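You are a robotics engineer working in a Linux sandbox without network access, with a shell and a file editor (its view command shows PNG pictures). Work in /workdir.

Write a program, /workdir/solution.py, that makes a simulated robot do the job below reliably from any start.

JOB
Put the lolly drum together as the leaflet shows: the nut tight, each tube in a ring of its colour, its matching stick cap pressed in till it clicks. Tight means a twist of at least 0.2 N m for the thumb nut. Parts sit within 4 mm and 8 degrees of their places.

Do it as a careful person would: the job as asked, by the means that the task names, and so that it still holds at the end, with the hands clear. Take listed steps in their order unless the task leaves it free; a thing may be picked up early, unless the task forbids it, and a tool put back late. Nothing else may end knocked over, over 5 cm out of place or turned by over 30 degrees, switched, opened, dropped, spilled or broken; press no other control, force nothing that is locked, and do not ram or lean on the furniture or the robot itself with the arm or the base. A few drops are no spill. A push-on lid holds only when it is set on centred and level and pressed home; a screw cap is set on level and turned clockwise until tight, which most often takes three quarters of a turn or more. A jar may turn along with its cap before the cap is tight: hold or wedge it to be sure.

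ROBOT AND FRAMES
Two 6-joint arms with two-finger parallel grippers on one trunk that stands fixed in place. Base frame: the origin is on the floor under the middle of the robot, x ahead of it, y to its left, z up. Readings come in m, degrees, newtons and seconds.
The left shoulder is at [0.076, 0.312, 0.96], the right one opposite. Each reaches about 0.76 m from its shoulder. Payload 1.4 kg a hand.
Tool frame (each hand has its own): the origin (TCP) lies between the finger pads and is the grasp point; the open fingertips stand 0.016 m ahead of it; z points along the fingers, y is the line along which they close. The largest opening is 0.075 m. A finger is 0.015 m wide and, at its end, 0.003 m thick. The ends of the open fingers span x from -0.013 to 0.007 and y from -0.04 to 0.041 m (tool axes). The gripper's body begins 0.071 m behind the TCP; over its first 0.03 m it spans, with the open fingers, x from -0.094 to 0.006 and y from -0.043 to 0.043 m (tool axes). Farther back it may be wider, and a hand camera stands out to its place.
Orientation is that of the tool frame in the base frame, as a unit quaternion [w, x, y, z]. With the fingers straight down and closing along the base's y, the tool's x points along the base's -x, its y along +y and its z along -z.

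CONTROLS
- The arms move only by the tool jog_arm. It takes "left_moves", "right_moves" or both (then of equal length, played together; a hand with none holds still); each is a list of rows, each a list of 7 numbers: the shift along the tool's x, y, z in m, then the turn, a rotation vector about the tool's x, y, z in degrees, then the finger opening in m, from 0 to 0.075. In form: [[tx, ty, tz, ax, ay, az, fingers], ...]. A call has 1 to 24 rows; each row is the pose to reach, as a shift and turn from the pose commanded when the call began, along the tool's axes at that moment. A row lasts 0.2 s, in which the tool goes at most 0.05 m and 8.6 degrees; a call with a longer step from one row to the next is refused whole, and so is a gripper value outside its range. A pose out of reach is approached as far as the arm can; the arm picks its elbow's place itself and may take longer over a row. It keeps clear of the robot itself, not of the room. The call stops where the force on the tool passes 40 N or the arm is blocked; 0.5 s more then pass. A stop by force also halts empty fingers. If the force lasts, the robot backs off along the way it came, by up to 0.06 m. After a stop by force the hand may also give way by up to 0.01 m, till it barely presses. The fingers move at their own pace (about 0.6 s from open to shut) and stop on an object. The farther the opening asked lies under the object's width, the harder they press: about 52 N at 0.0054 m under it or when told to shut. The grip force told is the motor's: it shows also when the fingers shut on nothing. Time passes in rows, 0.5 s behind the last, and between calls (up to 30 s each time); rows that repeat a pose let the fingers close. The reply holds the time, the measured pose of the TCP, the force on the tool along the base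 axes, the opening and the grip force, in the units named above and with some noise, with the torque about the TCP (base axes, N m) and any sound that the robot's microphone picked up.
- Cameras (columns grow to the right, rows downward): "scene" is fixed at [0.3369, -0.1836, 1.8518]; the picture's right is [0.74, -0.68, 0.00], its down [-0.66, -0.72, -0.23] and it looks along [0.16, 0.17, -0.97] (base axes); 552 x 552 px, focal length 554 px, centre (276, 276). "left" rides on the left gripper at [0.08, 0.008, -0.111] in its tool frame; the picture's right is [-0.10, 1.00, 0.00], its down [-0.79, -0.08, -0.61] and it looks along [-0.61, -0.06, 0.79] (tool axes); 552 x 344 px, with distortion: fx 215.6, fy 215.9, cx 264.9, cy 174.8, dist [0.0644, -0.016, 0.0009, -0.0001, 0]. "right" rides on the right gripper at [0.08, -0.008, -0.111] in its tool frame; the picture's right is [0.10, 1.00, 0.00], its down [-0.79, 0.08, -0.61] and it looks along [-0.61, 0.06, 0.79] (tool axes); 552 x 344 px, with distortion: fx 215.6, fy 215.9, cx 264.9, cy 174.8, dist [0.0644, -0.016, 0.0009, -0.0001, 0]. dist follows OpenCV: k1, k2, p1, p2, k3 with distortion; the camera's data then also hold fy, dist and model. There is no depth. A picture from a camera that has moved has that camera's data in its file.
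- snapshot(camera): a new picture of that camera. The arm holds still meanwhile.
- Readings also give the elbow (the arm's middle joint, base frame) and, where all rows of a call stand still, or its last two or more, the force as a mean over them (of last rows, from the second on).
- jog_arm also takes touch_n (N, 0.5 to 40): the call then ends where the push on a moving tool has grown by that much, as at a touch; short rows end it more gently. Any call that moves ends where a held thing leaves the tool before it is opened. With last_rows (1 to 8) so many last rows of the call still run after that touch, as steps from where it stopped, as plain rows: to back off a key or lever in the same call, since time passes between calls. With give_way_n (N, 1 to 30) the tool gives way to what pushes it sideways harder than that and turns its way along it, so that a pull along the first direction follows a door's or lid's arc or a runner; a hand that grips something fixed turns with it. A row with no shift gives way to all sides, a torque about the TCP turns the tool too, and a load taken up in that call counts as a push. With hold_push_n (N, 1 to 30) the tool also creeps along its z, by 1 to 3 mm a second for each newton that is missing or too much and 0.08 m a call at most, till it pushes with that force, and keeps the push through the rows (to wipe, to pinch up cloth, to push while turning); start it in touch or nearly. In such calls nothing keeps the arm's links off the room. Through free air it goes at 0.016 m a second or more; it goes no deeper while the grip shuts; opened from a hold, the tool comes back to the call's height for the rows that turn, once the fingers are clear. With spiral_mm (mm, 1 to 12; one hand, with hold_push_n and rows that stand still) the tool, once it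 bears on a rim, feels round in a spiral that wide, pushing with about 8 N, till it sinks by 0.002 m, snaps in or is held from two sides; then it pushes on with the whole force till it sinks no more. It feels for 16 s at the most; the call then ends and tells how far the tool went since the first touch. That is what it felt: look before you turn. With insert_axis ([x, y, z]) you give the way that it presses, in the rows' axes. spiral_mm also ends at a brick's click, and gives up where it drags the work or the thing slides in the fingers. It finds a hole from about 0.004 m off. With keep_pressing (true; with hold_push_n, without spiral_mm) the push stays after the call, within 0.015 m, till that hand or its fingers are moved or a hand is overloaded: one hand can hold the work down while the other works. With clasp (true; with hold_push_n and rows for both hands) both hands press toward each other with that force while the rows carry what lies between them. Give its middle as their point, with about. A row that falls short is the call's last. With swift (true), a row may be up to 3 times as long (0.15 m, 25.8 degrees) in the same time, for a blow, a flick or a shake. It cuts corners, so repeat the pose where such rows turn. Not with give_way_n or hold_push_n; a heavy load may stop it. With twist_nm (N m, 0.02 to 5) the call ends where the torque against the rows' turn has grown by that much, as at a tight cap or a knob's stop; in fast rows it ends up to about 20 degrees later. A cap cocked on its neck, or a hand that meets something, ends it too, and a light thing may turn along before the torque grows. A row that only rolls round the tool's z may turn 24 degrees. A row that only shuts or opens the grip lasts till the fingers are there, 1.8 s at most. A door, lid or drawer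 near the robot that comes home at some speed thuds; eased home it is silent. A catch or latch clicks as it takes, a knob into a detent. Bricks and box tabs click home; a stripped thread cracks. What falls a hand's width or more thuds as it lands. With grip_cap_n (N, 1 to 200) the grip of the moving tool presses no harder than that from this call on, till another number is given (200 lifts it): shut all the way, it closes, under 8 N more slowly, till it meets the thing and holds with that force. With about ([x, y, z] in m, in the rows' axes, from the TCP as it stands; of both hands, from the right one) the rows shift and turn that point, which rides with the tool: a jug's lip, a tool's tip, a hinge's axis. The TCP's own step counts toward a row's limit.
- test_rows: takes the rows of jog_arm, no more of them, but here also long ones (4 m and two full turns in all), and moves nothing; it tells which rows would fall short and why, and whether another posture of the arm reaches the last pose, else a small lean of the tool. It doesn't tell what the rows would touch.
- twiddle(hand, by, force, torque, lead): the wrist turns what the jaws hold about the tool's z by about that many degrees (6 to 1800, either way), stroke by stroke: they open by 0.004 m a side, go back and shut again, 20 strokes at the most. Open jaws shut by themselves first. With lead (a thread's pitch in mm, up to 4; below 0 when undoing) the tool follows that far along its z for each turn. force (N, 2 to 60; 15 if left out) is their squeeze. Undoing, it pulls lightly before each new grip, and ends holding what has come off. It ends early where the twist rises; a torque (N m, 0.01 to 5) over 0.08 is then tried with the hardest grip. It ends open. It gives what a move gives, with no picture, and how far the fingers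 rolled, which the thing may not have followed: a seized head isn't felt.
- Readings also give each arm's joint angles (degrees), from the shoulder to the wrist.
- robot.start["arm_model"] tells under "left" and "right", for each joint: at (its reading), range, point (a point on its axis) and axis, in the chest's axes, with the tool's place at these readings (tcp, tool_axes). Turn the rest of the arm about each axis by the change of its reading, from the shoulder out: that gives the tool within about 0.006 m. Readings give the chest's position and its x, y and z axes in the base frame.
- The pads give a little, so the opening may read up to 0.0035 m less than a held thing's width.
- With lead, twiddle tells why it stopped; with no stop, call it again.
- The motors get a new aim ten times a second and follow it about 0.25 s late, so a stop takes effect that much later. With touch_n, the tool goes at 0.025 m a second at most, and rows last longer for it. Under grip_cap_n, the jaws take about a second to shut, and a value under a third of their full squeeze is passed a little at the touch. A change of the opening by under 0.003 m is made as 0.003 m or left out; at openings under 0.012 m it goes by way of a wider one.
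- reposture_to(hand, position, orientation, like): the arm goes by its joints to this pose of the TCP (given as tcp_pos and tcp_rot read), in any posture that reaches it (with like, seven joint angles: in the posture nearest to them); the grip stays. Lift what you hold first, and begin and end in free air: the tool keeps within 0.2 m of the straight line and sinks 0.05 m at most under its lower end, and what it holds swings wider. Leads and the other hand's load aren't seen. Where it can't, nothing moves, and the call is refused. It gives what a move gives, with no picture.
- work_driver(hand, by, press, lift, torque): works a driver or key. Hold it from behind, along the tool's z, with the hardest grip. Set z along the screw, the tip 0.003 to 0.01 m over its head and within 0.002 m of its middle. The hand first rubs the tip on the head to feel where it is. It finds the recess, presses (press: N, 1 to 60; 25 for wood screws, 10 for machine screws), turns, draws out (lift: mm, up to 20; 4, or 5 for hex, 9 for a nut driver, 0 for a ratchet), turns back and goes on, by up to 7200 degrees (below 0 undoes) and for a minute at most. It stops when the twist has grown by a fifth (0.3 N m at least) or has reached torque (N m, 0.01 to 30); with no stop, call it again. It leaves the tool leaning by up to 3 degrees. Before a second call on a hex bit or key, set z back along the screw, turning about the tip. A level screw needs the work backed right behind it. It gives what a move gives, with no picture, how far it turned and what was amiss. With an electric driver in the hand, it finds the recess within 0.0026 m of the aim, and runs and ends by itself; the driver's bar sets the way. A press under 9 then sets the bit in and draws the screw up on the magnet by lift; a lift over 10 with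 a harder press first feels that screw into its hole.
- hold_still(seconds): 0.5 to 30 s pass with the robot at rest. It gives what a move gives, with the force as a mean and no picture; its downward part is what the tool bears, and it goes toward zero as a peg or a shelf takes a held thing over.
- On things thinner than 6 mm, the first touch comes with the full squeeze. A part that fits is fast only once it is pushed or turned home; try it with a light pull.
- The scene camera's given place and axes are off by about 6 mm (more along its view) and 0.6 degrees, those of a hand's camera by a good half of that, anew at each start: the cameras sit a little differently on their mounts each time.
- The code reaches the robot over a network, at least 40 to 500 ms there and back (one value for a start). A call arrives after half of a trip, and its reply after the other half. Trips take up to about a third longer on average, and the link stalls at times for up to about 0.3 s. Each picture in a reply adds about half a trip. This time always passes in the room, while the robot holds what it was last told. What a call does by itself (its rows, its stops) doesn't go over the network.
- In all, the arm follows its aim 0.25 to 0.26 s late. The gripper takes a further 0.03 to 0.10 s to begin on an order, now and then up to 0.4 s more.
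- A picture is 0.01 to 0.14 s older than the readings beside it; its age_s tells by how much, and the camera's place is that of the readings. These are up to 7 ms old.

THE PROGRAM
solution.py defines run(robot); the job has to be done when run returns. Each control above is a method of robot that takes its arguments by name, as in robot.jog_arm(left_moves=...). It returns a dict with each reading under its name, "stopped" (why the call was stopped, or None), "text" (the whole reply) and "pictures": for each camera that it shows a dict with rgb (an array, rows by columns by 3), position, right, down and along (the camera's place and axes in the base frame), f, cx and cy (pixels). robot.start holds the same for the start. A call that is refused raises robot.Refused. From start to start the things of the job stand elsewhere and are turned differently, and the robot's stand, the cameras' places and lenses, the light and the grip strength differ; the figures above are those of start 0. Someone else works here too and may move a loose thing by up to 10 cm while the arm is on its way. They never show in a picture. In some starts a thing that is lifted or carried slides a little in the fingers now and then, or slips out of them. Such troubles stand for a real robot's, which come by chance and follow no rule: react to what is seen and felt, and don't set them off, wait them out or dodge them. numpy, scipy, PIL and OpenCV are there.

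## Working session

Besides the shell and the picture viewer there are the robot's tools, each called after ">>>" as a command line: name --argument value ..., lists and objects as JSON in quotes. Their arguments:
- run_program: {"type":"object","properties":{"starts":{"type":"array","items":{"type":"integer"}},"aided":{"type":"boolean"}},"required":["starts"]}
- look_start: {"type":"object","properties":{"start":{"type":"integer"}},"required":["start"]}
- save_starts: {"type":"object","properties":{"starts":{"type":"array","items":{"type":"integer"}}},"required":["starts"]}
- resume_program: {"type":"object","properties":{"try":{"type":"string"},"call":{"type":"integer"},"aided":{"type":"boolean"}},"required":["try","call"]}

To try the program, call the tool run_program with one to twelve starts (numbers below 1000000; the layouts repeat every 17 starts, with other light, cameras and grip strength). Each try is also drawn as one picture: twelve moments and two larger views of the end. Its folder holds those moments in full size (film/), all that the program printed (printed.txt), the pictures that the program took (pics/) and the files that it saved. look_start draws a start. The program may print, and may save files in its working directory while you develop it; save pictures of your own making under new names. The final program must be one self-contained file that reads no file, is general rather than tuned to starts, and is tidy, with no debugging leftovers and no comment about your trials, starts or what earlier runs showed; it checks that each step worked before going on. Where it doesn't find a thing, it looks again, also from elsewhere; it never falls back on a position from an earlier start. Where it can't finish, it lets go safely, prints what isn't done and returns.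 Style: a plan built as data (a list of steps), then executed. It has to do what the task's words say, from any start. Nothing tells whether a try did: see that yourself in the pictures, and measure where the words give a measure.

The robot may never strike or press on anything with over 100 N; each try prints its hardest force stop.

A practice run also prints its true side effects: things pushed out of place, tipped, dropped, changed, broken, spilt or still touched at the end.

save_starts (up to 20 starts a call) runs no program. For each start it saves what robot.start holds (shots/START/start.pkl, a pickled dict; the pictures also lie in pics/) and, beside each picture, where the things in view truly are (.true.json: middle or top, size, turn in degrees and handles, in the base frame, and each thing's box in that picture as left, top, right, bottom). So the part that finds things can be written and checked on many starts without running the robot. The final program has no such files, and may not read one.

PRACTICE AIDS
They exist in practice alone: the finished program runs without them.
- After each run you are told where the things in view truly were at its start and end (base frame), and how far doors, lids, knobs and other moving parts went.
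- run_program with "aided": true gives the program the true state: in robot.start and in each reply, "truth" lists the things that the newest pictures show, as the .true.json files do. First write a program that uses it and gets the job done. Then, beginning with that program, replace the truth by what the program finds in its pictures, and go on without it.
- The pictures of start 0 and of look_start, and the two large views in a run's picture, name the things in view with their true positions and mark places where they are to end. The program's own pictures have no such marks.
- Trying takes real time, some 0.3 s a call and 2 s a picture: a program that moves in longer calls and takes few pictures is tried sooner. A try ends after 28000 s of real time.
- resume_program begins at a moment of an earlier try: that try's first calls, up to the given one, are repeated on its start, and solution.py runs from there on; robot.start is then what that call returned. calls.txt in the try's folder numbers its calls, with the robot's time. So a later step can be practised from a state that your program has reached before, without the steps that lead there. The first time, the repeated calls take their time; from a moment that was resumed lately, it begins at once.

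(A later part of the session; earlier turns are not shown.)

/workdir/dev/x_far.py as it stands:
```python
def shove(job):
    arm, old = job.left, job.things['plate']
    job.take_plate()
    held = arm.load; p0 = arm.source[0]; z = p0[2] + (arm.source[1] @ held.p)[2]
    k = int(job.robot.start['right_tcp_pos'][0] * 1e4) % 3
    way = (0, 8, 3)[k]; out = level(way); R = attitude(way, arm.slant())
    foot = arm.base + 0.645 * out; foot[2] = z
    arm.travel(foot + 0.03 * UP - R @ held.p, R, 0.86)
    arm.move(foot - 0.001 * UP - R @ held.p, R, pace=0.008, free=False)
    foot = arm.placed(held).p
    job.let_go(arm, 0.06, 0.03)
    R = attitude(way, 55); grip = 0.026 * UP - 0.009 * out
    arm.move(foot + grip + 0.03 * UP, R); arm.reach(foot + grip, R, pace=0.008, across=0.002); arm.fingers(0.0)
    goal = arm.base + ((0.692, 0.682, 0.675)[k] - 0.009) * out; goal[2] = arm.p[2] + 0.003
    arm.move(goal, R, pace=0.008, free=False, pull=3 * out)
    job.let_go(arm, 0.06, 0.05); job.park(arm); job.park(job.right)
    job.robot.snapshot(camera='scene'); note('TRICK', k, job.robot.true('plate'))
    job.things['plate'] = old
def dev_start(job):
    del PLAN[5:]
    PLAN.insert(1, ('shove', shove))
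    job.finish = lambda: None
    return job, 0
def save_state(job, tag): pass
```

```bash
cd /workdir && cat dev/d_job.py
```

```text
# ---------------------------------------------------------------- the job

CLEAR = 0.96
HALF_TURN = np.arange(-180, 0, 3.0)
WIDE = dict(slide=60, reaches=(10, 8, 6, 4, 2.5, 2))
UPRIGHT = (0.3, 0.3, 0.01)
TUBE_SEAT = PLATE_TOP - COLLAR
MOUTH = TUBE_SEAT + TUBE_LENGTH
CAP_SEAT = MOUTH - 0.0515
STUD_TIP = (STUD_TOP - RIM) * UP
TIGHT = 0.42

# How far from its arm's base the plate can be taken, and the shift from which a thing is approached anew.
LONGEST, MOVED = 0.69, 0.035

# On its way down the plate meets the stud's tip, then the mouth of its own bore meets it, then the key.
# For each: the plate's height over its seat there, the height to aim for past it, and how well it has to be centred.
STAGES = ((0.0417, 0.031, 0.0015), (0.0257, 0.015, 0.0007), (0.012, -0.01, 0.004))

# Where a part is set down anew after it has caught, in units of the step.
DITHER = [np.zeros(3), np.zeros(3)] + [level(135 * k) * (1 + k // 4 * 0.6) for k in range(16)]

# The two kinds of part that stand in racks.
KINDS = {
    'tubes': dict(make=tube, slots=TUBE_SLOTS, sunk=0.034, length=TUBE_LENGTH, seat=TUBE_SEAT,
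                  tips=(0.004, 0, COLLAR + 0.0025), width=0.032, opening=0.052,
                  mark=TUBE_MARK, mark_height=0.1, half=(0.0975, 0.065), block=0.0423, hole=0.0137),
    'caps': dict(make=cap, slots=CAP_SLOTS, sunk=0.045, length=CAP_LENGTH, seat=CAP_SEAT,
                 tips=(0, 0, FLANGE + 0.003), width=0.011, opening=0.036,
                 mark=CAP_MARK, mark_height=0.067, half=(0.08, 0.052), block=0.056, hole=0.0036)}


class Job:
    """What is known of the things on the table, and the steps of the work."""

    def __init__(self, robot):
        self.robot = robot
        self.left, self.right = Arm(robot, 'left'), Arm(robot, 'right')
        self.things = {}
        self.stock = {}
        self.filled = {'tubes': [], 'caps': []}
        self.taken = None
        self.clicked = 0
        self.docked = None
        self.done = set()
        self.aside = 0.0

    # What stands where.

    def rack(self, name, but=None):
        """The parts that stand in a rack and its empty holes, as one body."""
        kind, rack, pieces = KINDS[name], self.things[name], []
        for k, slot in enumerate(kind['slots']):
            if k not in self.stock[name]:
                pieces.append((*slot[:2], kind['hole'], kind['block'] - SKIN, kind['block'], 'bore'))
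            elif k != but:
                pieces += kind['make'](self.stock[name][k], slot, kind['sunk'])
        return Body(pieces, rack.p, rack.R)

    def seated(self, name, ring):
        """A tube or cap as it sits in its ring."""
        (spot, colour), kind = RINGS[ring], KINDS[name]
        return Body(kind['make'](colour, sunk=COLLAR - SKIN), self.things['plate'].at(spot + kind['seat'] * UP))

    def assembly(self, but=None):
        """The plate with all that is mounted on it, as one body."""
        pieces = PLATE + [(0, 0, 0.015, HUB_TOP, HUB_TOP + NUT_HEIGHT + 0.005, 'blind')] * ('nut' in self.done)
        for name, kind in KINDS.items():
            for ring in self.filled[name]:
                if (name, ring) != but:
                    pieces = pieces + kind['make'](RINGS[ring][1], RINGS[ring][0] + kind['seat'] * UP, COLLAR - SKIN)
        return Body(pieces, self.things['plate'].p, self.things['plate'].R)

    def posts(self):
        """Upright cylinders (x, y, radius, top) round the things on the table."""
        drum = self.things['plate' if 'plate' in self.done else 'drum'].p
        found = [(*drum[:2], DRUM_RADIUS, TABLE + RIM + PLATE_TOP), (*drum[:2], 0.019, TABLE + 0.137)]
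        for name, kind in KINDS.items():
            for k, slot in enumerate(kind['slots']):
                spot = self.things[name].at(slot)
                found.append((*spot[:2], 0.04, TABLE + kind['block']))
                if k in self.stock[name]:
                    found.append((*spot[:2], 0.017, TABLE + slot[2] + kind['length']))
            for ring in self.filled[name]:
                spot = self.things['plate'].at(RINGS[ring][0])
                found.append((*spot[:2], 0.017, TABLE + RIM + kind['seat'] + kind['length']))
        return np.array(found)

    def choose(self, arm, spot, opening, tilts, also=lambda heading, tilt: True, lean=np.eye(3)):
        """The heading and tilt with which a hand best works at a spot: steep, roomy and within reach."""
        ahead, posts, options = bearing(spot - arm.base), self.posts(), []
        posts = posts[np.hypot(*(posts[:, :2] - spot[:2]).T) > 0.01]
        for tilt in tilts:
            for turn in np.arange(-90, 91, 7.5):
                R = lean @ attitude(ahead + turn, tilt)
                if arm.reaches(spot, R, stretch=0.5):
                    strained = not (arm.reaches(spot + 0.04 * UP, R) and also(ahead + turn, tilt))
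                    lack = max(0.015 - clearance(spot, R, opening, posts), 0.0)
                    options.append((tilt + 0.1 * abs(turn - self.aside) + 1500 * lack + 60 * strained, ahead + turn, tilt))
        if not options:
            raise Trouble(f'the {arm.side} arm cannot reach')
        note('choose', arm.side, mm(spot), np.round(min(options)), 'ahead', round(ahead))  #DEV
        return min(options)[1:]

    # Looking.

    def other(self, arm):
        return self.left if arm is self.right else self.right

    @staticmethod
    def park(arm):
        """Take a hand out of the way; one that holds a part stays over the table."""
        spot = np.array([0.24, 0.52 * arm.sign, 0.99] if arm.load is None else [0.45, 0.44 * arm.sign, 0.99])
        if flat(arm.p - spot) > 0.03:
            arm.travel(spot, attitude(30 * arm.sign, 0 if arm.load is None else arm.slant()), 0.99)

    def outlooks(self):
        """Pictures of the whole table: from the scene camera, then from the free hands."""
        self.park(self.left)
        self.park(self.right)
        for _ in range(2):
            if NOSCENE: continue  #DEV
            yield View(self.robot.snapshot(camera='scene')['pictures']['scene'])
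        for arm in (self.left, self.right):
            if arm.load is None:
                arm.grip = WIDEST
                arm.travel(np.array([0.4, 0.14 * arm.sign, 1.03]), attitude(0, 8), 1.03)
                view = arm.view()
                self.park(arm)
                yield view

    def survey(self):
        """Find all things on the table, looking again and from elsewhere for those that do not show."""
        outlooks, views, taken = self.outlooks(), [], []

        def pictures():
            yield from views
            for view in outlooks:
                views.append(view)
                yield view

        def find(name, pieces, pattern, height, least, radius, yaws=(0.0,), zone=WHOLE_TABLE, plausible=lambda view, body: True):
            for view in pictures():
                barred = [(spot, r + radius) for spot, r, _ in taken]
                for spot, r, top in taken:
                    # Nothing shows behind a thing that is found already.
                    farther = (view.p[2] - TABLE - height) / (view.p[2] - TABLE - top)
                    barred.append((view.p + farther * (spot - view.p), farther * r))
                p, yaw, score = search(view, pattern, height, barred, yaws, zone)
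                note('survey', name, mm(p), round(yaw), round(score, 2))  #DEV
                if score > least and plausible(view, Body(pieces, p, rot_z(yaw))):
                    taken.append((p.copy(), radius, height))
                    self.things[name] = Body(pieces, p, rot_z(yaw))
                    return view
            raise Trouble(f'the {name} cannot be found')

        if 'plate' in self.done:
            find('plate', PLATE, marks(RINGS, RING_MARK), RIM + PLATE_TOP, 0.25, 0.09, self.things['plate'].yaw + 90 + HALF_TURN)
            self.things['plate'].p += RIM * UP
        else:
            find('drum', DRUM, DRUM_MARKS, RIM, 0.6, 0.09)
            if self.left.load is None:
                find('plate', PLATE, marks(RINGS, RING_MARK), PLATE_TOP, 0.4, 0.09, HALF_TURN)
        for name, kind in KINDS.items():
            slots, mark, height = kind['slots'], kind['mark'], kind['mark_height']

            def colours(view, rack):
                return [colour_at(view, rack.at((*slot[:2], height)), mark[0][0]) for slot in slots]

            if name not in self.stock:
                view = find(name, [], marks([(slot, 'painted') for slot in slots], mark) + RACK_MARKS, height, 0.2, 0.055, HALF_TURN,
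                            plausible=lambda view, rack: sorted(colours(view, rack)) == sorted(2 * COLOURS))
                self.stock[name] = dict(enumerate(colours(view, self.things[name])))
            elif len(self.stock[name]) > (0 if abs(self.aside) > 30 else 2):
                # One or two parts are easily mistaken from afar, and do not show how their rack is turned.
                rack, spots = self.things[name], [(slots[k], colour) for k, colour in self.stock[name].items()]
                with suppress(Trouble):
                    find(name, [], marks(spots, mark), height, 0.2, 0.055, rack.yaw + np.arange(-45, 46, 3.0) * (len(spots) > 2),
                         rack.p[:2, None] + (-0.13, 0.13))
        if 'nut' not in self.done and self.left.load is None:
            find('nut', NUT, NUT_MARKS, NUT_HEIGHT, 0.6, 0.012)

    def watch(self, arm, spot):
        """Set a free hand's camera where it sees a spot from its own side of the table."""
        heading = bearing(spot - arm.base) - arm.sign * (30 + self.aside / 2)
        poses = [(np.array([*(spot - back * level(heading))[:2], TABLE + 0.225]), attitude(heading, tilt))
                 for tilt in (35, 27, 19) for back in (0.15, 0.18, 0.21)]
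        p, R = next((pose for pose in poses if arm.reaches(*pose)), poses[0])
        arm.grip = WIDEST
        if flat(arm.p - p) > 0.03:
            arm.travel(p, R, CLEAR)
        return arm.view()

    def plate_in(self, view, slide, others=()):
        """The plate on the drum, as a picture shows it."""
        guesses = [self.assembly().turned(rot_z(turn)) for turn in (0, -16, 16, -32, -48, -64)]
        plate = locate(view, guesses, others, 0.55, slide=slide, reaches=(8, 6, 4, 2.5, 2))
        return Body(PLATE, plate.p, plate.R)

    def sight_plate(self, arm, slide=20):
        """Find the plate on the drum; gives the picture."""
        view = arm.view()
        self.things['plate'] = self.plate_in(view, slide, [] if arm.load is None else [arm.placed(arm.load)])
        arm.level_by(view, self.things['plate'])
        return view

    def sight_rack(self, arm, view, name, least=0.45):
        """Find a rack; a few caps alone do not show how theirs is turned."""
        if name == 'tubes' or len(self.stock[name]) > 3:
            rack = locate(view, [self.rack(name).turned(rot_z(turn)) for turn in (0, -10, 10)], least=least, **WIDE)
            arm.level_by(view, rack)
        else:
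            rack = locate(view, [self.rack(name)], least=least, turn=(0.3, 0.3, 2), **WIDE)
        self.things[name] = rack
        return rack

    def overlook(self, arm, ring):
        """Bring a free hand over a ring and find the plate; gives the picture."""
        self.park(self.other(arm))
        spot = self.things['plate'].at(RINGS[ring][0] + 0.095 * UP)
        heading, tilt = self.choose(arm, spot, WIDEST, range(20, 56, 4))
        arm.travel(spot - 0.01 * level(heading), attitude(heading, tilt), CLEAR)
        return self.sight_plate(arm, 60)

    def sight_seated(self, view, name, ring, least=0.4):
        """Find a tube or cap in its ring."""
        return locate(view, [self.seated(name, ring)], [self.assembly((name, ring))], least, 8, shift=(0.001, 0.002, 0.005), turn=UPRIGHT)

    def sight_both(self, arm, slide=12):
        """Find the plate and the held part in one picture; gives the picture and the part."""
        view = self.sight_plate(arm, slide)
        held = arm.placed(arm.load)
        options = dict(slide=10, shift=(0.0004, 0.002, 0.006), turn=(1.5, 1.5, 0.01), pivot=(arm.p - held.p) @ held.R[:, 2])
        try:
            held = locate(view, [held], [self.assembly()], 0.35, **options)
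        except Trouble:
            # The nut may hardly show between the dark fingers; it is then taken to sit as it was gripped.
            if held.pieces is not NUT:
                raise
        note('in hand', mm(arm.local(held.p) - arm.load.p), round(held.tilt, 1))  #DEV
        if held.pieces is NUT and np.linalg.norm(held.p - self.things['plate'].at(STUD_TIP)) < 0.02:
            held = self.range_nut(arm, held, view.p)
            arm.hold(held)
        return view, held

    def side_view(self, arm, spot):
        """The other hand's picture of a spot, placed by the plate as this hand has seen it."""
        mine, view = self.things['plate'], self.watch(self.other(arm), spot)
        theirs = self.plate_in(view, 60, [arm.placed(arm.load)])
        view.p, view.R = mine.at((view.p - theirs.p) @ theirs.R), mine.R @ theirs.R.T @ view.R
        arm.mask_fingers(view)
        return view

    def range_nut(self, arm, nut, eye):
        """Have the other hand see where the held nut lies along the line of sight from its own hand's camera."""
        view, ray = self.side_view(arm, self.things['plate'].at(STUD_TIP)), (nut.p - eye) / flat(nut.p - eye)
        found = max((fit(view, nut.moved(far * ray), [self.assembly()], reaches=(3, 2.5, 2), shift=(0.0005, 0.004, 0.002), turn=UPRIGHT)
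                     for far in (0, -0.003, 0.003, -0.006, 0.006)), key=lambda body: body.seen)
        across = level(bearing(nut.p - view.p) + 90)
        note('ranged', round(arm.slant()), found.seen, round(found.support, 2), mm((found.p - nut.p) @ across / (ray @ across)), mm((found.p - nut.p)[2]))  #DEV
        return nut.moved((found.p - nut.p) @ across / (ray @ across) * ray) if found.seen >= 8 else nut

    def sight_from_side(self, arm, held):
        """Have the other hand see how a part lies that has slid: its lean toward its own hand's camera hardly shows there."""
        view, pivot = self.side_view(arm, held.p), (arm.p - held.p) @ held.R[:, 2]
        found = [fit(view, held.turned(rot(np.radians(turn) * arm.R[:, 1]), pivot), [self.assembly()], slide=16,
                     shift=(0.001, 0.008, 0.005), turn=(8, 0.5, 0.01), pivot=pivot) for turn in (0, -8, 8, -16, 16)]
        best = max(found, key=lambda body: body.support)
        note('from side', mm(best.p - held.p), round(best.tilt, 1), round(best.support, 2), self.robot.near(best))  #DEV
        self.park(self.other(arm))
        return best if best.support > 0.4 else held

    # Handling.

    @staticmethod
    def grasp(arm, body, grip, R, width, others=(), **options):
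        """From just above a thing, come down on it by sight and shut the fingers with the TCP at grip."""
        arm.move(body.at(0.022 * UP) + grip, R, pace=0.02)
        view = arm.view()
        body = locate(view, [body], others, 0.45, slide=12, **options)
< truncated lines 281-504 >
...5, 0.02)
        self.nut_gap(20)

    def sweep(self, spot):
        """The tilt and the headings, clockwise, of a long stroke round a spot."""
        arm, options = self.left, []
        ahead = bearing(spot - arm.base)
        for tilt in range(8, 50, 2):
            ends = []
            for way in (1, -1):
                turn = 0
                while turn < 80 and all(arm.reaches(spot + rise * UP, attitude(ahead + way * (turn + 5), tilt)) for rise in (0, 0.015)):
                    turn += 5
                ends.append(ahead + way * turn)
            options.append((ends[0] - ends[1] - 1.5 * tilt, tilt, *ends))
        note('sweep', np.round(max(options)))  #DEV
        _, tilt, first, last = max(options)
        if first - last < 50:
            raise Trouble('the nut is too far off to be turned')
        return tilt, first, last

    def nut_gap(self, slide):
        """How far the nut stands above the hub."""
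        view = self.sight_plate(self.left, slide)
        hub = self.things['plate'].at(HUB_TOP * UP)
        nut = locate(view, [Body(NUT, hub + 0.003 * UP)], least=0.3, shift=(0.0005, 0.0005, 0.004), turn=UPRIGHT)
        note('nut gap', mm(nut.p - hub), round(self.things['plate'].yaw, 1), self.robot.true('nut'), self.robot.true('lolly drum'))  #DEV
        return nut.p[2] - hub[2]

    def tighten_nut(self):
        """Turn the nut stroke by stroke till it sits on the hub and resists the wrist."""
        arm = self.left
        tilt, first, last = self.sweep(self.things['plate'].at((HUB_TOP + 0.022) * UP))
        arm.grip = 0.05
        self.park(self.right)
        arm.travel(self.things['plate'].at((HUB_TOP + 0.055) * UP), attitude(first, tilt), CLEAR if self.aside else 0.9)
        gap, headings = self.nut_gap(60), np.linspace(first, last, 11)
        knurl = attitude(0, tilt).T @ np.array([0.003, 0, -0.008])
        for _ in range(40):
            spot = self.things['plate'].at((HUB_TOP + max(gap, 0.0) + tip_depth(tilt) - 0.004) * UP)
            poses = [(spot - attitude(h, tilt) @ knurl, attitude(h, tilt)) for h in headings]
            arm.reach(spot, poses[0][1], knurl, pace=0.015, across=0.002, height=0.0015)
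            arm.fingers(0.0)
            if abs(arm.opening - 0.029) > 0.004:
                raise Trouble('the fingers did not close on the nut')
            o = arm.opening  #DEV
            span = 10 if gap > 0.001 else 2
            for k in range(1, 11, span):
                arm.move(*poses[k + span - 1], via=poses[k:k + span - 1], pace=0.04, free=False)
                note('stroke', _, o, mm(arm.at(knurl) - spot), np.degrees(rotvec(arm.R @ poses[k + span - 1][1].T)), arm.force, arm.torque * 100)  #DEV
                twist = arm.torque[2]
                if twist > TIGHT or arm.opening < 0.02:
                    break
            arm.relax()
            arm.fingers(0.05)
            back = [pose for pose, h in zip(poses, headings) if wrap(h - bearing(-arm.R[:, 0])) > 5][::-1] or poses[:1]
            arm.move(*back[-1], via=back[:-1], pace=0.04)
            gap = self.nut_gap(15)
            if twist > TIGHT and gap < 0.002:
                break
        else:
            raise Trouble('the nut does not get tight')
        arm.move(arm.p + 0.04 * UP)

    # Tubes and caps.

    @staticmethod
    def grip_on(name, heading, tilt):
        """Where the TCP lies from the foot of a tube or cap that it holds."""
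        return rot_z(heading) @ KINDS[name]['tips'] - attitude(heading, tilt) @ TIP

    def fetch(self, arm, name, ring):
        """Take a part of the ring's colour from its rack, held so that it can go to its seat."""
        kind, rack, colour = KINDS[name], self.rack(name), RINGS[ring][1]
        slot = min((k for k, paint in self.stock[name].items() if paint == colour), key=lambda k: flat(rack.at(kind['slots'][k]) - arm.base))
        top, goal = (p + self.grip_on(name, 0, 30)[2] * UP for p in (rack.at(kind['slots'][slot]), self.seated(name, ring).p))
        ahead = bearing(top - arm.base)
        _, tilt = self.choose(arm, goal, kind['opening'], range(14, 56, 2), also=lambda h, t: (
            arm.reaches(goal + 0.085 * UP, attitude(h, t)) and arm.reaches(top + 0.07 * UP, attitude(ahead, t))))
        heading, _ = self.choose(arm, top, kind['opening'], [tilt])
        R, arm.grip = attitude(heading, tilt), kind['opening']
        self.park(self.other(arm))
        arm.travel(top + 0.06 * UP - 0.01 * level(heading), R, CLEAR)
        rack = self.sight_rack(arm, arm.view(), name)
        part = Body(kind['make'](colour, sunk=kind['sunk']), rack.at(kind['slots'][slot]))
        self.grasp(arm, part, self.grip_on(name, heading, tilt), R, kind['width'], [self.rack(name, slot)],
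                   shift=(0.001, 0.004, 0.003), turn=UPRIGHT)
        arm.load.pieces, self.taken = kind['make'](colour), (name, slot, ring)
        del self.stock[name][slot]
        self.lift(arm, kind['sunk'] + 0.015)
        trick(self, arm, name)  #DEV

    def bring(self, arm, name, height):
        """Carry a part to a height over the farthest ring that lacks one; gives the ring."""
        kind = KINDS[name]
        if arm.load is None:
            rings = [k for k in range(6) if k not in self.filled[name]]
            self.fetch(arm, name, max(rings, key=lambda k: flat(self.seated(name, k).p - arm.base)))
        ring = self.taken[2]
        self.approach(arm, RINGS[ring][0] + height * UP, kind['opening'], kind['seat'] + self.grip_on(name, 0, 30)[2])
        return ring

    def check_seat(self, view, name, ring):
        off = self.sight_seated(view, name, ring).p - self.seated(name, ring).p
        note(name[:-1] + ' sits', mm(off), self.robot.near(self.seated(name, ring)))  #DEV
        if np.linalg.norm(off) > 0.0035:
            raise Trouble('the part does not sit in its place')

    def set_tube(self, count):
        arm = self.right
        if len(self.filled['tubes']) < count:
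            ring = self.bring(arm, 'tubes', PLATE_TOP)
            foot = arm.local(self.insert(arm, RINGS[ring][0] + PLATE_TOP * UP, 0.012, 0.0025)[1].p)
            seat = self.seated('tubes', ring).p
            arm.move(seat + 0.001 * UP - arm.R @ foot, pace=0.015, free=False)
            note('down', mm(arm.at(foot) - seat), arm.force)  #DEV
            self.filled['tubes'].append(ring)
            self.let_go(arm, KINDS['tubes']['opening'])
            view = self.sight_plate(arm)
        else:
            view = self.overlook(arm, self.filled['tubes'][-1])
        self.check_seat(view, 'tubes', self.filled['tubes'][-1])

    def regrip_cap(self, ring):
        """Take hold of a cap that stands loose in its tube, and raise its plug out of the mouth."""
        arm, kind = self.left, KINDS['caps']
        arm.grip = kind['opening']
        part = self.sight_seated(self.overlook(arm, ring), 'caps', ring)
        heading, tilt = self.choose(arm, part.p + self.grip_on('caps', 0, 30)[2] * UP, kind['opening'], range(14, 56, 2))
        self.grasp(arm, part, self.grip_on('caps', heading, tilt), attitude(heading, tilt), kind['width'],
                   [self.assembly(('caps', ring))], shift=(0.001, 0.004, 0.003), turn=UPRIGHT)
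        arm.load.pieces = kind['make'](RINGS[ring][1])
        self.filled['caps'].remove(ring)
        self.lift(arm, 0.012)

    def set_cap(self, count):
        """Feed a cap's stick and plug into its tube, and press it till it clicks."""
        arm = self.left
        if self.clicked == count:
            return self.check_seat(self.overlook(arm, self.filled['caps'][-1]), 'caps', self.filled['caps'][-1])
        arm.heard = ''
        if len(self.filled['caps']) < count:
            ring = self.bring(arm, 'caps', MOUTH)
            view, held = self.insert(arm, RINGS[ring][0] + MOUTH * UP, 0.008, 0.003)
        else:
            ring = self.filled['caps'][-1]
            self.regrip_cap(ring)
            view, held = self.sight_both(arm)
        mouth = fit(view, self.seated('tubes', ring), [held, self.assembly(('tubes', ring))], shift=(0.001, 0.001, 0.0003), turn=UPRIGHT)
        mouth = mouth.at(TUBE_LENGTH * UP) - self.things['plate'].p
        mouth = np.array([*(mouth @ self.things['plate'].R)[:2], MOUTH])
        note('mouth', mm(mouth - RINGS[ring][0]))  #DEV
        self.hover(arm, held, mouth, PLUG, 0.001)
        plug = arm.local(self.line_up(arm, mouth, PLUG, 0.0012)[1].at(PLUG * UP))
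        arm.lower(arm.at(plug)[2] - self.things['plate'].at(mouth)[2] + 0.006, plug)
        self.filled['caps'].append(ring)
        arm.load = None
        for force in range(10, 35, 4):
            arm.bear(-force * UP, point=TIP)
            note('pressed', force, 0, mm(arm.at(TIP) - self.seated('caps', ring).at(FLANGE * UP)), arm.force)  #DEV
            if 'snap' in arm.heard:
                self.clicked = count
                break
        self.let_go(arm, KINDS['caps']['opening'], 0.04)
        if self.clicked < count:
            raise Trouble('the cap has not clicked')
        self.check_seat(self.sight_plate(arm), 'caps', ring)

    # Mishaps.

    def free_hands(self):
        """Open the hands that are shut without carrying anything."""
        reply = self.robot.hold_still(seconds=0.5)
        for arm in (self.left, self.right):
            arm.read(reply)
            if arm.load is not None and arm.opening < 0.005 or arm.load is None and arm.grip < 0.02:
                self.let_go(arm, min(arm.opening + 0.02, WIDEST), 0.04)

    def sight_fallen(self, arm, name, slot, colour):
        """Look for a part that has fallen back into its hole, or leans in the mouth of it; None if it is not there."""
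        kind = KINDS[name]
        over, arm.grip = self.things[name].at(kind['slots'][slot] + 0.16 * UP), kind['opening']
        self.park(self.other(arm))
        arm.travel(over, attitude(*self.choose(arm, over, kind['opening'], range(8, 56, 4))), CLEAR)
        view = arm.view()
        rack = self.sight_rack(arm, view, name, 0.35)
        home = Body(kind['make'](colour, sunk=kind['sunk']), rack.at(kind['slots'][slot]))
        caught = Body(kind['make'](colour, sunk=0.014), home.at((kind['sunk'] - 0.009) * UP))
        guesses = [home] + [caught.turned(rot(np.radians(lean) * level(way))) for lean in (14, 27) for way in range(0, 360, 30)]
        found = [fit(view, guess, [rack], reaches=WIDE['reaches'], shift=(0.002, 0.002, 0.003), turn=(8, 8, 0.01)) for guess in guesses]
        part = max(found, key=lambda body: body.support * body.seen)
        note('fallen', mm(part.at(kind['length'] / 2 * UP)), round(part.tilt), round(part.support, 2), part.seen, sorted((round(b.support * b.seen), round(b.tilt)) for b in found)[-6:])  #DEV
        return part if part.support > 0.5 else None

    def stand_up(self, arm, name, part):
        """Take a leaning part by its head, right it and let it down into its hole."""
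        kind = KINDS[name]
        lean, head = between(UP, part.R[:, 2]), self.grip_on(name, 0, 30)[2] * UP
        heading, tilt = self.choose(arm, part.at(head), kind['opening'], range(10, 60, 4),
                                    lambda h, t: arm.reaches(part.p + head, attitude(h, t)), lean)
        R, grip = attitude(heading, tilt), self.grip_on(name, heading, tilt)
        arm.travel(part.p + lean @ (grip + 0.05 * UP), lean @ R, CLEAR)
        self.grasp(arm, part, lean @ grip, lean @ R, kind['width'], [self.rack(name)], shift=(0.004, 0.004, 0.003), turn=(3, 3, 0.01))
        foot, arm.load = arm.at(arm.load.p), None
        arm.move(foot + grip - 0.012 * UP, R, via=[(foot + grip, R)], pace=0.008, free=False)
        note('righted', arm.force, mm(arm.p - foot - grip))  #DEV
        self.let_go(arm, kind['opening'])

    def recover(self):
        """Look over the table anew and find out what has become of a part that slipped."""
        self.free_hands()
        self.survey()
        if self.docked is not None and flat(self.things['plate'].p - self.docked) > 0.04:
            self.pull_drum()
        if self.taken is None:
            return
        name, slot, ring = self.taken
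        arm, colour = self.right if name == 'tubes' else self.left, RINGS[ring][1]
        if arm.load is None and ring not in self.filled[name]:
            self.stock[name].pop(slot, None)
            part = self.sight_fallen(arm, name, slot, colour)
            if part is None:
                self.sight_seated(self.overlook(arm, ring), name, ring, 0.6)
                self.filled[name].append(ring)
            else:
                if part.tilt > 8:
                    self.stand_up(arm, name, part)
                self.stock[name][slot] = colour

    def finish(self):
        """Put back what is still held, and take the hands clear."""
        with suppress(Trouble, self.robot.Refused):
            self.free_hands()
        for arm in (self.left, self.right):
            with suppress(Trouble, self.robot.Refused):
                if arm.load is not None:
                    p, R = arm.source
                    arm.travel(p + 0.06 * UP, R, CLEAR)
                    arm.settle(p + 0.06 * UP)
                    arm.move(p, R, pace=0.008, free=False)
                    self.let_go(arm, min(arm.opening + 0.02, WIDEST))
            with suppress(Trouble, self.robot.Refused):
                self.park(arm)


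# ---------------------------------------------------------------- the plan

PLAN = [('find the things on the table', Job.survey),
        ('put the plate on the post', Job.fit_plate),
        ('pick up the nut', Job.take_nut),
        ('draw the drum within reach of both hands', Job.pull_drum),
        ('set the nut on the stud', Job.start_nut),
        ('tighten the nut', Job.tighten_nut),
        *[(f'put tube {count} in a ring of its colour', Job.set_tube, count) for count in range(1, 7)],
        *[(f'press stick cap {count} into a tube of its colour', Job.set_cap, count) for count in range(1, 7)]]

# A step is tried once for each of these angles (degrees), by which the hands come from another side.
ATTEMPTS = (0.0, 20.0, -20.0, 35.0, -35.0)


def run(robot):
    robot = Spy(robot)  #DEV
    job = Job(robot)
    job, first = dev_start(job)  #DEV
    for number, (title, step, *details) in enumerate(PLAN):
        if number < first: continue  #DEV
        for job.aside in ATTEMPTS:
            note('=====', number, step.__name__, job.aside)  #DEV
            try:
                if job.aside:
                    job.recover()
                step(job, *details)
                break
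            except (Trouble, robot.Refused, ValueError) as trouble:
                note('TROUBLE', trouble, '@', _where()); robot.snapshot(camera='scene')  #DEV
                print(f'Trying to {title}: {trouble}.')
        else:
            job.finish()
            print('Not done: ' + '; '.join(title for title, *_ in PLAN[number:]) + '.')
            return
        save_state(job, str(number))  #DEV
    job.finish()
    print('The lolly drum is put together.')
```

```bash
cd /workdir && sed -n 278,510p dev/d_job.py
```

```text
        arm.move(body.at(0.022 * UP) + grip, R, pace=0.02)
        view = arm.view()
        body = locate(view, [body], others, 0.45, slide=12, **options)
        if 'turn' not in options:
            arm.level_by(view, body)
        arm.reach(body.p + grip, R, pace=0.008, across=0.0015, height=0.0015)
        arm.fingers(0.0)
        note('shut', mm(arm.p - body.p - grip), arm.opening, arm.force)  #DEV
        if abs(arm.opening - width) > 0.004:
            raise Trouble('the fingers did not close on the part')
        arm.hold(body.moved(-arm.R[:, 1] * arm.local(body.p + grip)[1]))
        arm.source = arm.p.copy(), arm.R

    @staticmethod
    def lift(arm, height):
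        if not arm.move(arm.p + height * UP, pace=0.012):
            raise Trouble('the part does not come up')

    @staticmethod
    def let_go(arm, opening, rise=0.05):
        arm.load = None
        arm.carry(0.0)
        arm.relax()
        arm.fingers(opening)
        arm.move(arm.p + rise * UP, pace=0.02)

    def hover(self, arm, held, spot, lead, across, via=()):
        """Take the held part upright to where its axis, at the height of lead, will sink onto a spot of the plate."""
        point, goal = arm.local(held.at(lead * UP)), self.things['plate'].at(spot)
        R = between(held.R[:, 2], UP) @ arm.R
        arm.reach(goal - 0.005 * arm.sinking(point), R, point, [(goal + rise * UP - R @ point, R) for rise in via],
                  0.02 if via else 0.01, across=across, height=0.002)

    def approach(self, arm, spot, opening, height):
        """Bring the foot of the held part by sight to just over a spot of the plate; the hand is to end at a height over the plate."""
        self.park(self.other(arm))
        R = attitude(*self.choose(arm, self.things['plate'].at((*spot[:2], height)), opening, [arm.slant()]))
        arm.travel(self.things['plate'].at(spot + 0.04 * UP) + 0.035 * R[:, 0] * (1, 1, 0) - R @ arm.load.p, R, CLEAR)
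        held = self.sight_both(arm, 60)[1]
        if held.pieces is not NUT and (self.aside or np.linalg.norm(arm.local(held.p) - arm.load.p) > 0.005):
            held = self.sight_from_side(arm, held)
            arm.hold(held)
        self.hover(arm, held, spot, 0.0, 0.002, [0.035])

    def line_up(self, arm, spot, lead, leeway):
        """Look and correct till the held part hovers true; gives the picture and the part as last seen."""
        for nudges in range(5):
            view, held = self.sight_both(arm)
            point = arm.local(held.at(lead * UP))
            off = arm.at(point) - self.things['plate'].at(spot)
            note('off', mm(off), mm(off + off[2] * arm.sinking(point))[:2], self.robot.near(held))  #DEV
            if np.linalg.norm(arm.local(held.p) - arm.load.p) > 0.008:
                raise Trouble('the part has slid in the fingers')
            if nudges == 4 or flat(off + off[2] * arm.sinking(point)) < leeway and 0.001 < off[2] < 0.012:
                return view, held
            self.hover(arm, held, spot, lead, 0.7 * leeway)

    def insert(self, arm, spot, depth, leeway):
        """Lower the held part till its foot is by depth past a spot of the plate; gives the picture and the part as last seen."""
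        for shift in DITHER[:8]:
            _, held = self.line_up(arm, spot + (0.0004 + leeway) * shift, 0.0, leeway)
            arm.lower(held.p[2] - self.things['plate'].at(spot)[2] + depth + 0.004, arm.local(held.p))
            view, held = self.sight_both(arm)
            off, ray = held.p - self.things['plate'].at(spot), held.p - view.p
            note('landed', mm(off), self.robot.near(held))  #DEV
            if off[2] < -depth / 2 and flat(off) < 0.003 + 2 * leeway:
                return view, held
            # The part rests on a rim, so its height is known, and with that its distance from the camera.
            arm.load = arm.load.moved(np.clip(-off[2] / ray[2] * ray * (1, 1, 0), -0.001, 0.001) @ arm.R)
            arm.move(arm.p + (0.005 - off[2]) * UP, pace=0.005, free=False)
        raise Trouble('the part does not go in')

    # The plate.

    def watch_drum(self):
        """Find the drum and its yaw with the right camera, which then stays beside it."""
        view = self.watch(self.right, self.things['drum'].p)
        drum = locate(view, [self.things['drum']], least=0.35, turn=(5, 5, 0.01), **WIDE)
        drum = fit(view, drum, turn=(5, 5, 0.01))
        self.right.level_by(view, drum)
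        drum.R = rot_z(label_yaw(view, drum))
        self.things['drum'] = drum
        return drum

    def take_plate(self):
        """Pick the plate up by its hub, with the very fingertips if it lies at arm's length."""
        arm, drum = self.left, self.watch_drum()
        for _ in range(3):
            known = self.things['plate']
            far, out = flat(known.p - arm.base), level(bearing(known.p - arm.base))
            grip, turn = (HUB_TOP - 0.004) * UP - 0.009 * ramp(far, 0.65, 0.68) * out, wrap(drum.yaw - known.yaw, 180)
            spot = known.p + grip - max(far - LONGEST, 0.0) * out
            heading, tilt = self.choose(arm, spot, 0.06, range(24, 58, 2),
                                        also=lambda h, t: arm.reaches(drum.p + grip + (STUD_TOP + 0.02) * UP, attitude(h + turn, t)))
            R, arm.grip = attitude(heading, tilt), WIDEST
            arm.travel(spot + 0.065 * UP - 0.02 * level(heading), R, CLEAR)
            view = arm.view()
            plate = self.things['plate'] = locate(view, [known.turned(rot_z(turn)) for turn in (0, -12, 12)], least=0.6, **WIDE)
            arm.level_by(view, plate)
            note('plate at', mm(plate.p), mm(plate.p - known.p), arm.reaches(plate.p + grip, R, stretch=0.503))  #DEV
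            if flat(plate.p - known.p) < MOVED and arm.reaches(plate.p + grip, R, stretch=0.503):
                break
        arm.grip = 0.06
        self.grasp(arm, plate, grip, R, 0.038)
        arm.carry(3.0)
        self.lift(arm, 0.03)

    def fit_plate(self):
        """Lower the plate over the stud and onto the key, led by the other hand's camera."""
        arm = self.left
        if 'plate' in self.done:
            return
        if arm.load is None:
            self.take_plate()
        drum, held = self.watch_drum(), arm.load
        R = rot_z(wrap(drum.yaw - arm.placed(held).yaw, 180)) @ between(arm.placed(held).R[:, 2], UP) @ arm.R
        arm.travel(drum.at((0, 0, STUD_TOP + 0.025)) - R @ held.p, R, TABLE + STUD_TOP + 0.055)
        seen, slide, catches, nudges = arm.placed(held), 40, 0, 0
        for _ in range(40):
            view = self.right.view()
            seen = locate(view, [seen.turned(rot_z(turn)) for turn in (0, -10, 10, -20, 20)], least=0.5, slide=slide, reaches=(8, 6, 4, 2.5, 2))
            off = seen.p - drum.at((0, 0, RIM))
            if off[2] < 0.004 and flat(off) < 0.005:
                note('plate off', mm(off), 'seated')  #DEV
                break
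            if off[2] > 0.04:
                locate(view, [drum], [seen], 0.3, shift=(0.001, 0.001, 0.001), turn=UPRIGHT)
            meets, below, leeway = next((stage for stage in STAGES if off[2] > stage[0] - 0.0035), STAGES[-1])
            keyed, sinking = below < 0, arm.sinking(held.p)
            miss = off - (0 if keyed else 0.001) * DITHER[catches] - meets * UP
            twist = rot_z(seen.yaw + wrap(drum.yaw - seen.yaw, 180) + 3 * keyed * DITHER[catches][0]) @ seen.R.T
            note('plate off', mm(off), mm(miss + miss[2] * sinking)[:2], np.degrees(rotvec(twist)), catches)  #DEV
            before, slide = arm.placed(held), 12
            aligned = flat(miss + miss[2] * sinking) < leeway and np.linalg.norm(rotvec(twist)) < np.radians(2.5)
            if nudges < 3 and not (aligned and 0.0015 < miss[2] < 0.009):
                arm.reach(before.p - miss - 0.004 * sinking, twist @ arm.R, held.p, pace=0.01,
                          across=0.7 * leeway, height=0.002, tries=2 if keyed else 6)
                nudges += 1
            else:
                passed = off[2] - arm.lower(off[2] - below + 0.002, held.p) < meets - 0.0035 and not keyed
                catches, nudges = 0 if passed else min(catches + 1, len(DITHER) - 1), 0
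            after = arm.placed(held)
            seen = Body(PLATE, seen.p + after.p - before.p, after.R @ before.R.T @ seen.R)
        else:
            raise Trouble('the plate does not go down over the post')
        self.things['plate'] = Body(PLATE, arm.placed(held).p, rot_z(seen.yaw))
        self.let_go(arm, 0.06)
        off = locate(self.right.view(), [seen], slide=6).p - drum.at((0, 0, RIM))
        note('plate sits', mm(off))  #DEV
        if np.linalg.norm(off) > 0.005:
            raise Trouble('the plate has not stayed on the drum')
        self.done.add('plate')
        self.park(self.right)

    # The nut.

    def berth(self):
        """Where the drum is best worked on: near both arms, and reached without touching a rack."""
        start = self.things['plate'].p
        ends = np.array([(x, y, start[2]) for x in np.arange(0.47, 0.6, 0.005) for y in np.arange(-0.06, 0.16, 0.005)])
        paths = start + np.linspace(0.3, 1, 9)[:, None, None] * (ends - start)
        cost = np.max([np.hypot(*(ends - arm.base)[:, :2].T) for arm in (self.left, self.right)], 0)
        for name, kind in KINDS.items():
            outside = np.maximum(np.abs((paths - self.things[name].p) @ self.things[name].R)[..., :2] - kind['half'], 0)
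            cost += 6 * np.maximum(DRUM_RADIUS + 0.02 - np.linalg.norm(outside, axis=2).min(0), 0)
        return ends[cost.argmin()]

    def take_nut(self):
        arm = self.left
        if arm.load is not None or 'nut' in self.done:
            return
        stud = self.berth() + STUD_TIP + 0.02 * level(0)
        for _ in range(3):
            known = self.things['nut']
            heading, tilt = self.choose(arm, known.p + 0.018 * UP, 0.05, range(10, 56, 2),
                                        also=lambda h, t: arm.reaches(stud + 0.05 * UP, attitude(bearing(stud - arm.base), t)))
            R, grip, arm.grip = attitude(heading, tilt), (tip_depth(tilt) + 0.004) * UP - 0.003 * level(heading), 0.05
            arm.travel(known.p + grip + 0.065 * UP - 0.02 * level(heading), R, CLEAR)
            nut = self.things['nut'] = locate(arm.view(), [known], least=0.45, turn=UPRIGHT, **WIDE)
            if flat(nut.p - known.p) < MOVED:
                break
        self.grasp(arm, nut, grip, R, 0.029, turn=UPRIGHT)
        self.lift(arm, 0.02)

    def pull_drum(self):
        """Drag the drum by the hub to its berth, with a free hand."""
        self.take_nut()
        arm, plate = self.right if self.right.load is None else self.left, self.things['plate']
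        self.park(self.other(arm))
        heading, tilt = self.choose(arm, plate.at(0.03 * UP), 0.06, range(16, 66, 2))
        R, arm.grip = attitude(heading, tilt), 0.06
        arm.travel(plate.at(0.09 * UP) - 0.02 * level(heading), R, CLEAR)
        self.sight_plate(arm, 60)
        plate, berth = self.things['plate'], self.berth()
        if flat(berth - plate.p) > (0.02 if self.docked is None else 0.05):
            arm.reach(plate.at((PLATE_TOP + tip_depth(tilt) + 0.006) * UP), R, via=[(plate.at(0.07 * UP), R)], pace=0.01, across=0.002)
            self.drag(arm, R, berth - plate.p)
            self.sight_plate(arm, 40)
            if flat(self.things['plate'].p - berth) > 0.04:
                raise Trouble('the drum did not come along')
        self.docked = self.things['plate'].p.copy()

    def drag(self, arm, R, shift):
        """Shut the fingers on the hub, pull ever harder till the drum has gone a shift, and let go."""
        arm.fingers(0.0)
        note('hub', arm.opening)  #DEV
        if abs(arm.opening - 0.038) > 0.004:
            raise Trouble('the fingers did not close on the hub')
        start, goal = arm.p.copy(), arm.p + shift * (1 + 0.01 / flat(shift))
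        for force in (10.0, 13.0, 16.0, 20.0):
            way = (goal - arm.p) * (1, 1, 0)
            if way @ shift < 0.012 * flat(shift):
                break
            arm.move(goal, R, pace=0.012, free=False, pull=force * way / flat(way))
            note('pulled', mm(arm.p - goal), arm.force, np.degrees(rotvec(arm.R @ R.T)))  #DEV
        self.things['plate'] = self.things['plate'].moved((arm.p - start) * (1, 1, 0))
        self.let_go(arm, 0.06, 0.06)

    def start_nut(self):
        arm = self.left
        if 'nut' in self.done:
            return
        self.take_nut()
        self.approach(arm, STUD_TIP, 0.05, STUD_TIP[2] + 0.02)
        self.insert(arm, STUD_TIP, 0.007, 0.0007)
        self.done.add('nut')
        self.let_go(arm, 0.05, 0.02)
        self.nut_gap(20)

    def sweep(self, spot):
        """The tilt and the headings, clockwise, of a long stroke round a spot."""
        arm, options = self.left, []
        ahead = bearing(spot - arm.base)
```

```bash
cd /workdir && ./build.sh dev/x_far.py; cat build.sh final.sh; ls runs | tail -30
```

```text
unused in save_state {'keep'}
unused in trick {'arm', 'job', 'name'}
unused in save_state {'tag', 'job'}
unused in choose {'heading'}
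unused in survey {'body'}
unused in take_nut {'h'}
never used load_state
#!/bin/bash
# usage: build.sh [experiment file]   (dev build)
cd /workdir; cat dev/a_geo.py dev/b_vis.py <(echo;echo) dev/b_fit.py <(echo;echo) dev/b_parts.py <(echo;echo) dev/c_arm.py dev/z_dev.py ${1:-dev/x_exp.py} dev/d_job.py > solution.py; python3 -c "import ast;ast.parse(open('/workdir/solution.py').read())"; python3 tmp/lint.py
#!/bin/bash
# final build: strips the lines tagged #DEV
cd /workdir; cat dev/head.py dev/a_geo.py dev/b_vis.py <(echo;echo) dev/b_fit.py <(echo;echo) dev/b_parts.py <(echo;echo) dev/c_arm.py dev/d_job.py | grep -v '#DEV$' > ${1:-solution.py}
python3 -c "import ast;ast.parse(open('${1:-solution.py}').read())"; python3 tmp/lint.py ${1:-solution.py}
036_start202
036_start73
036_start83
036_start90
037_start212
037_start213
037_start214
037_start215
037_start216
037_start217
037_start218
037_start219
037_start220
037_start221
037_start222
037_start223
039_start123
039_start202
039_start213
039_start218
039_start219
039_start222
040_start123
040_start134
040_start202
040_start212
040_start219
040_start222
040_start83
040_start90
```

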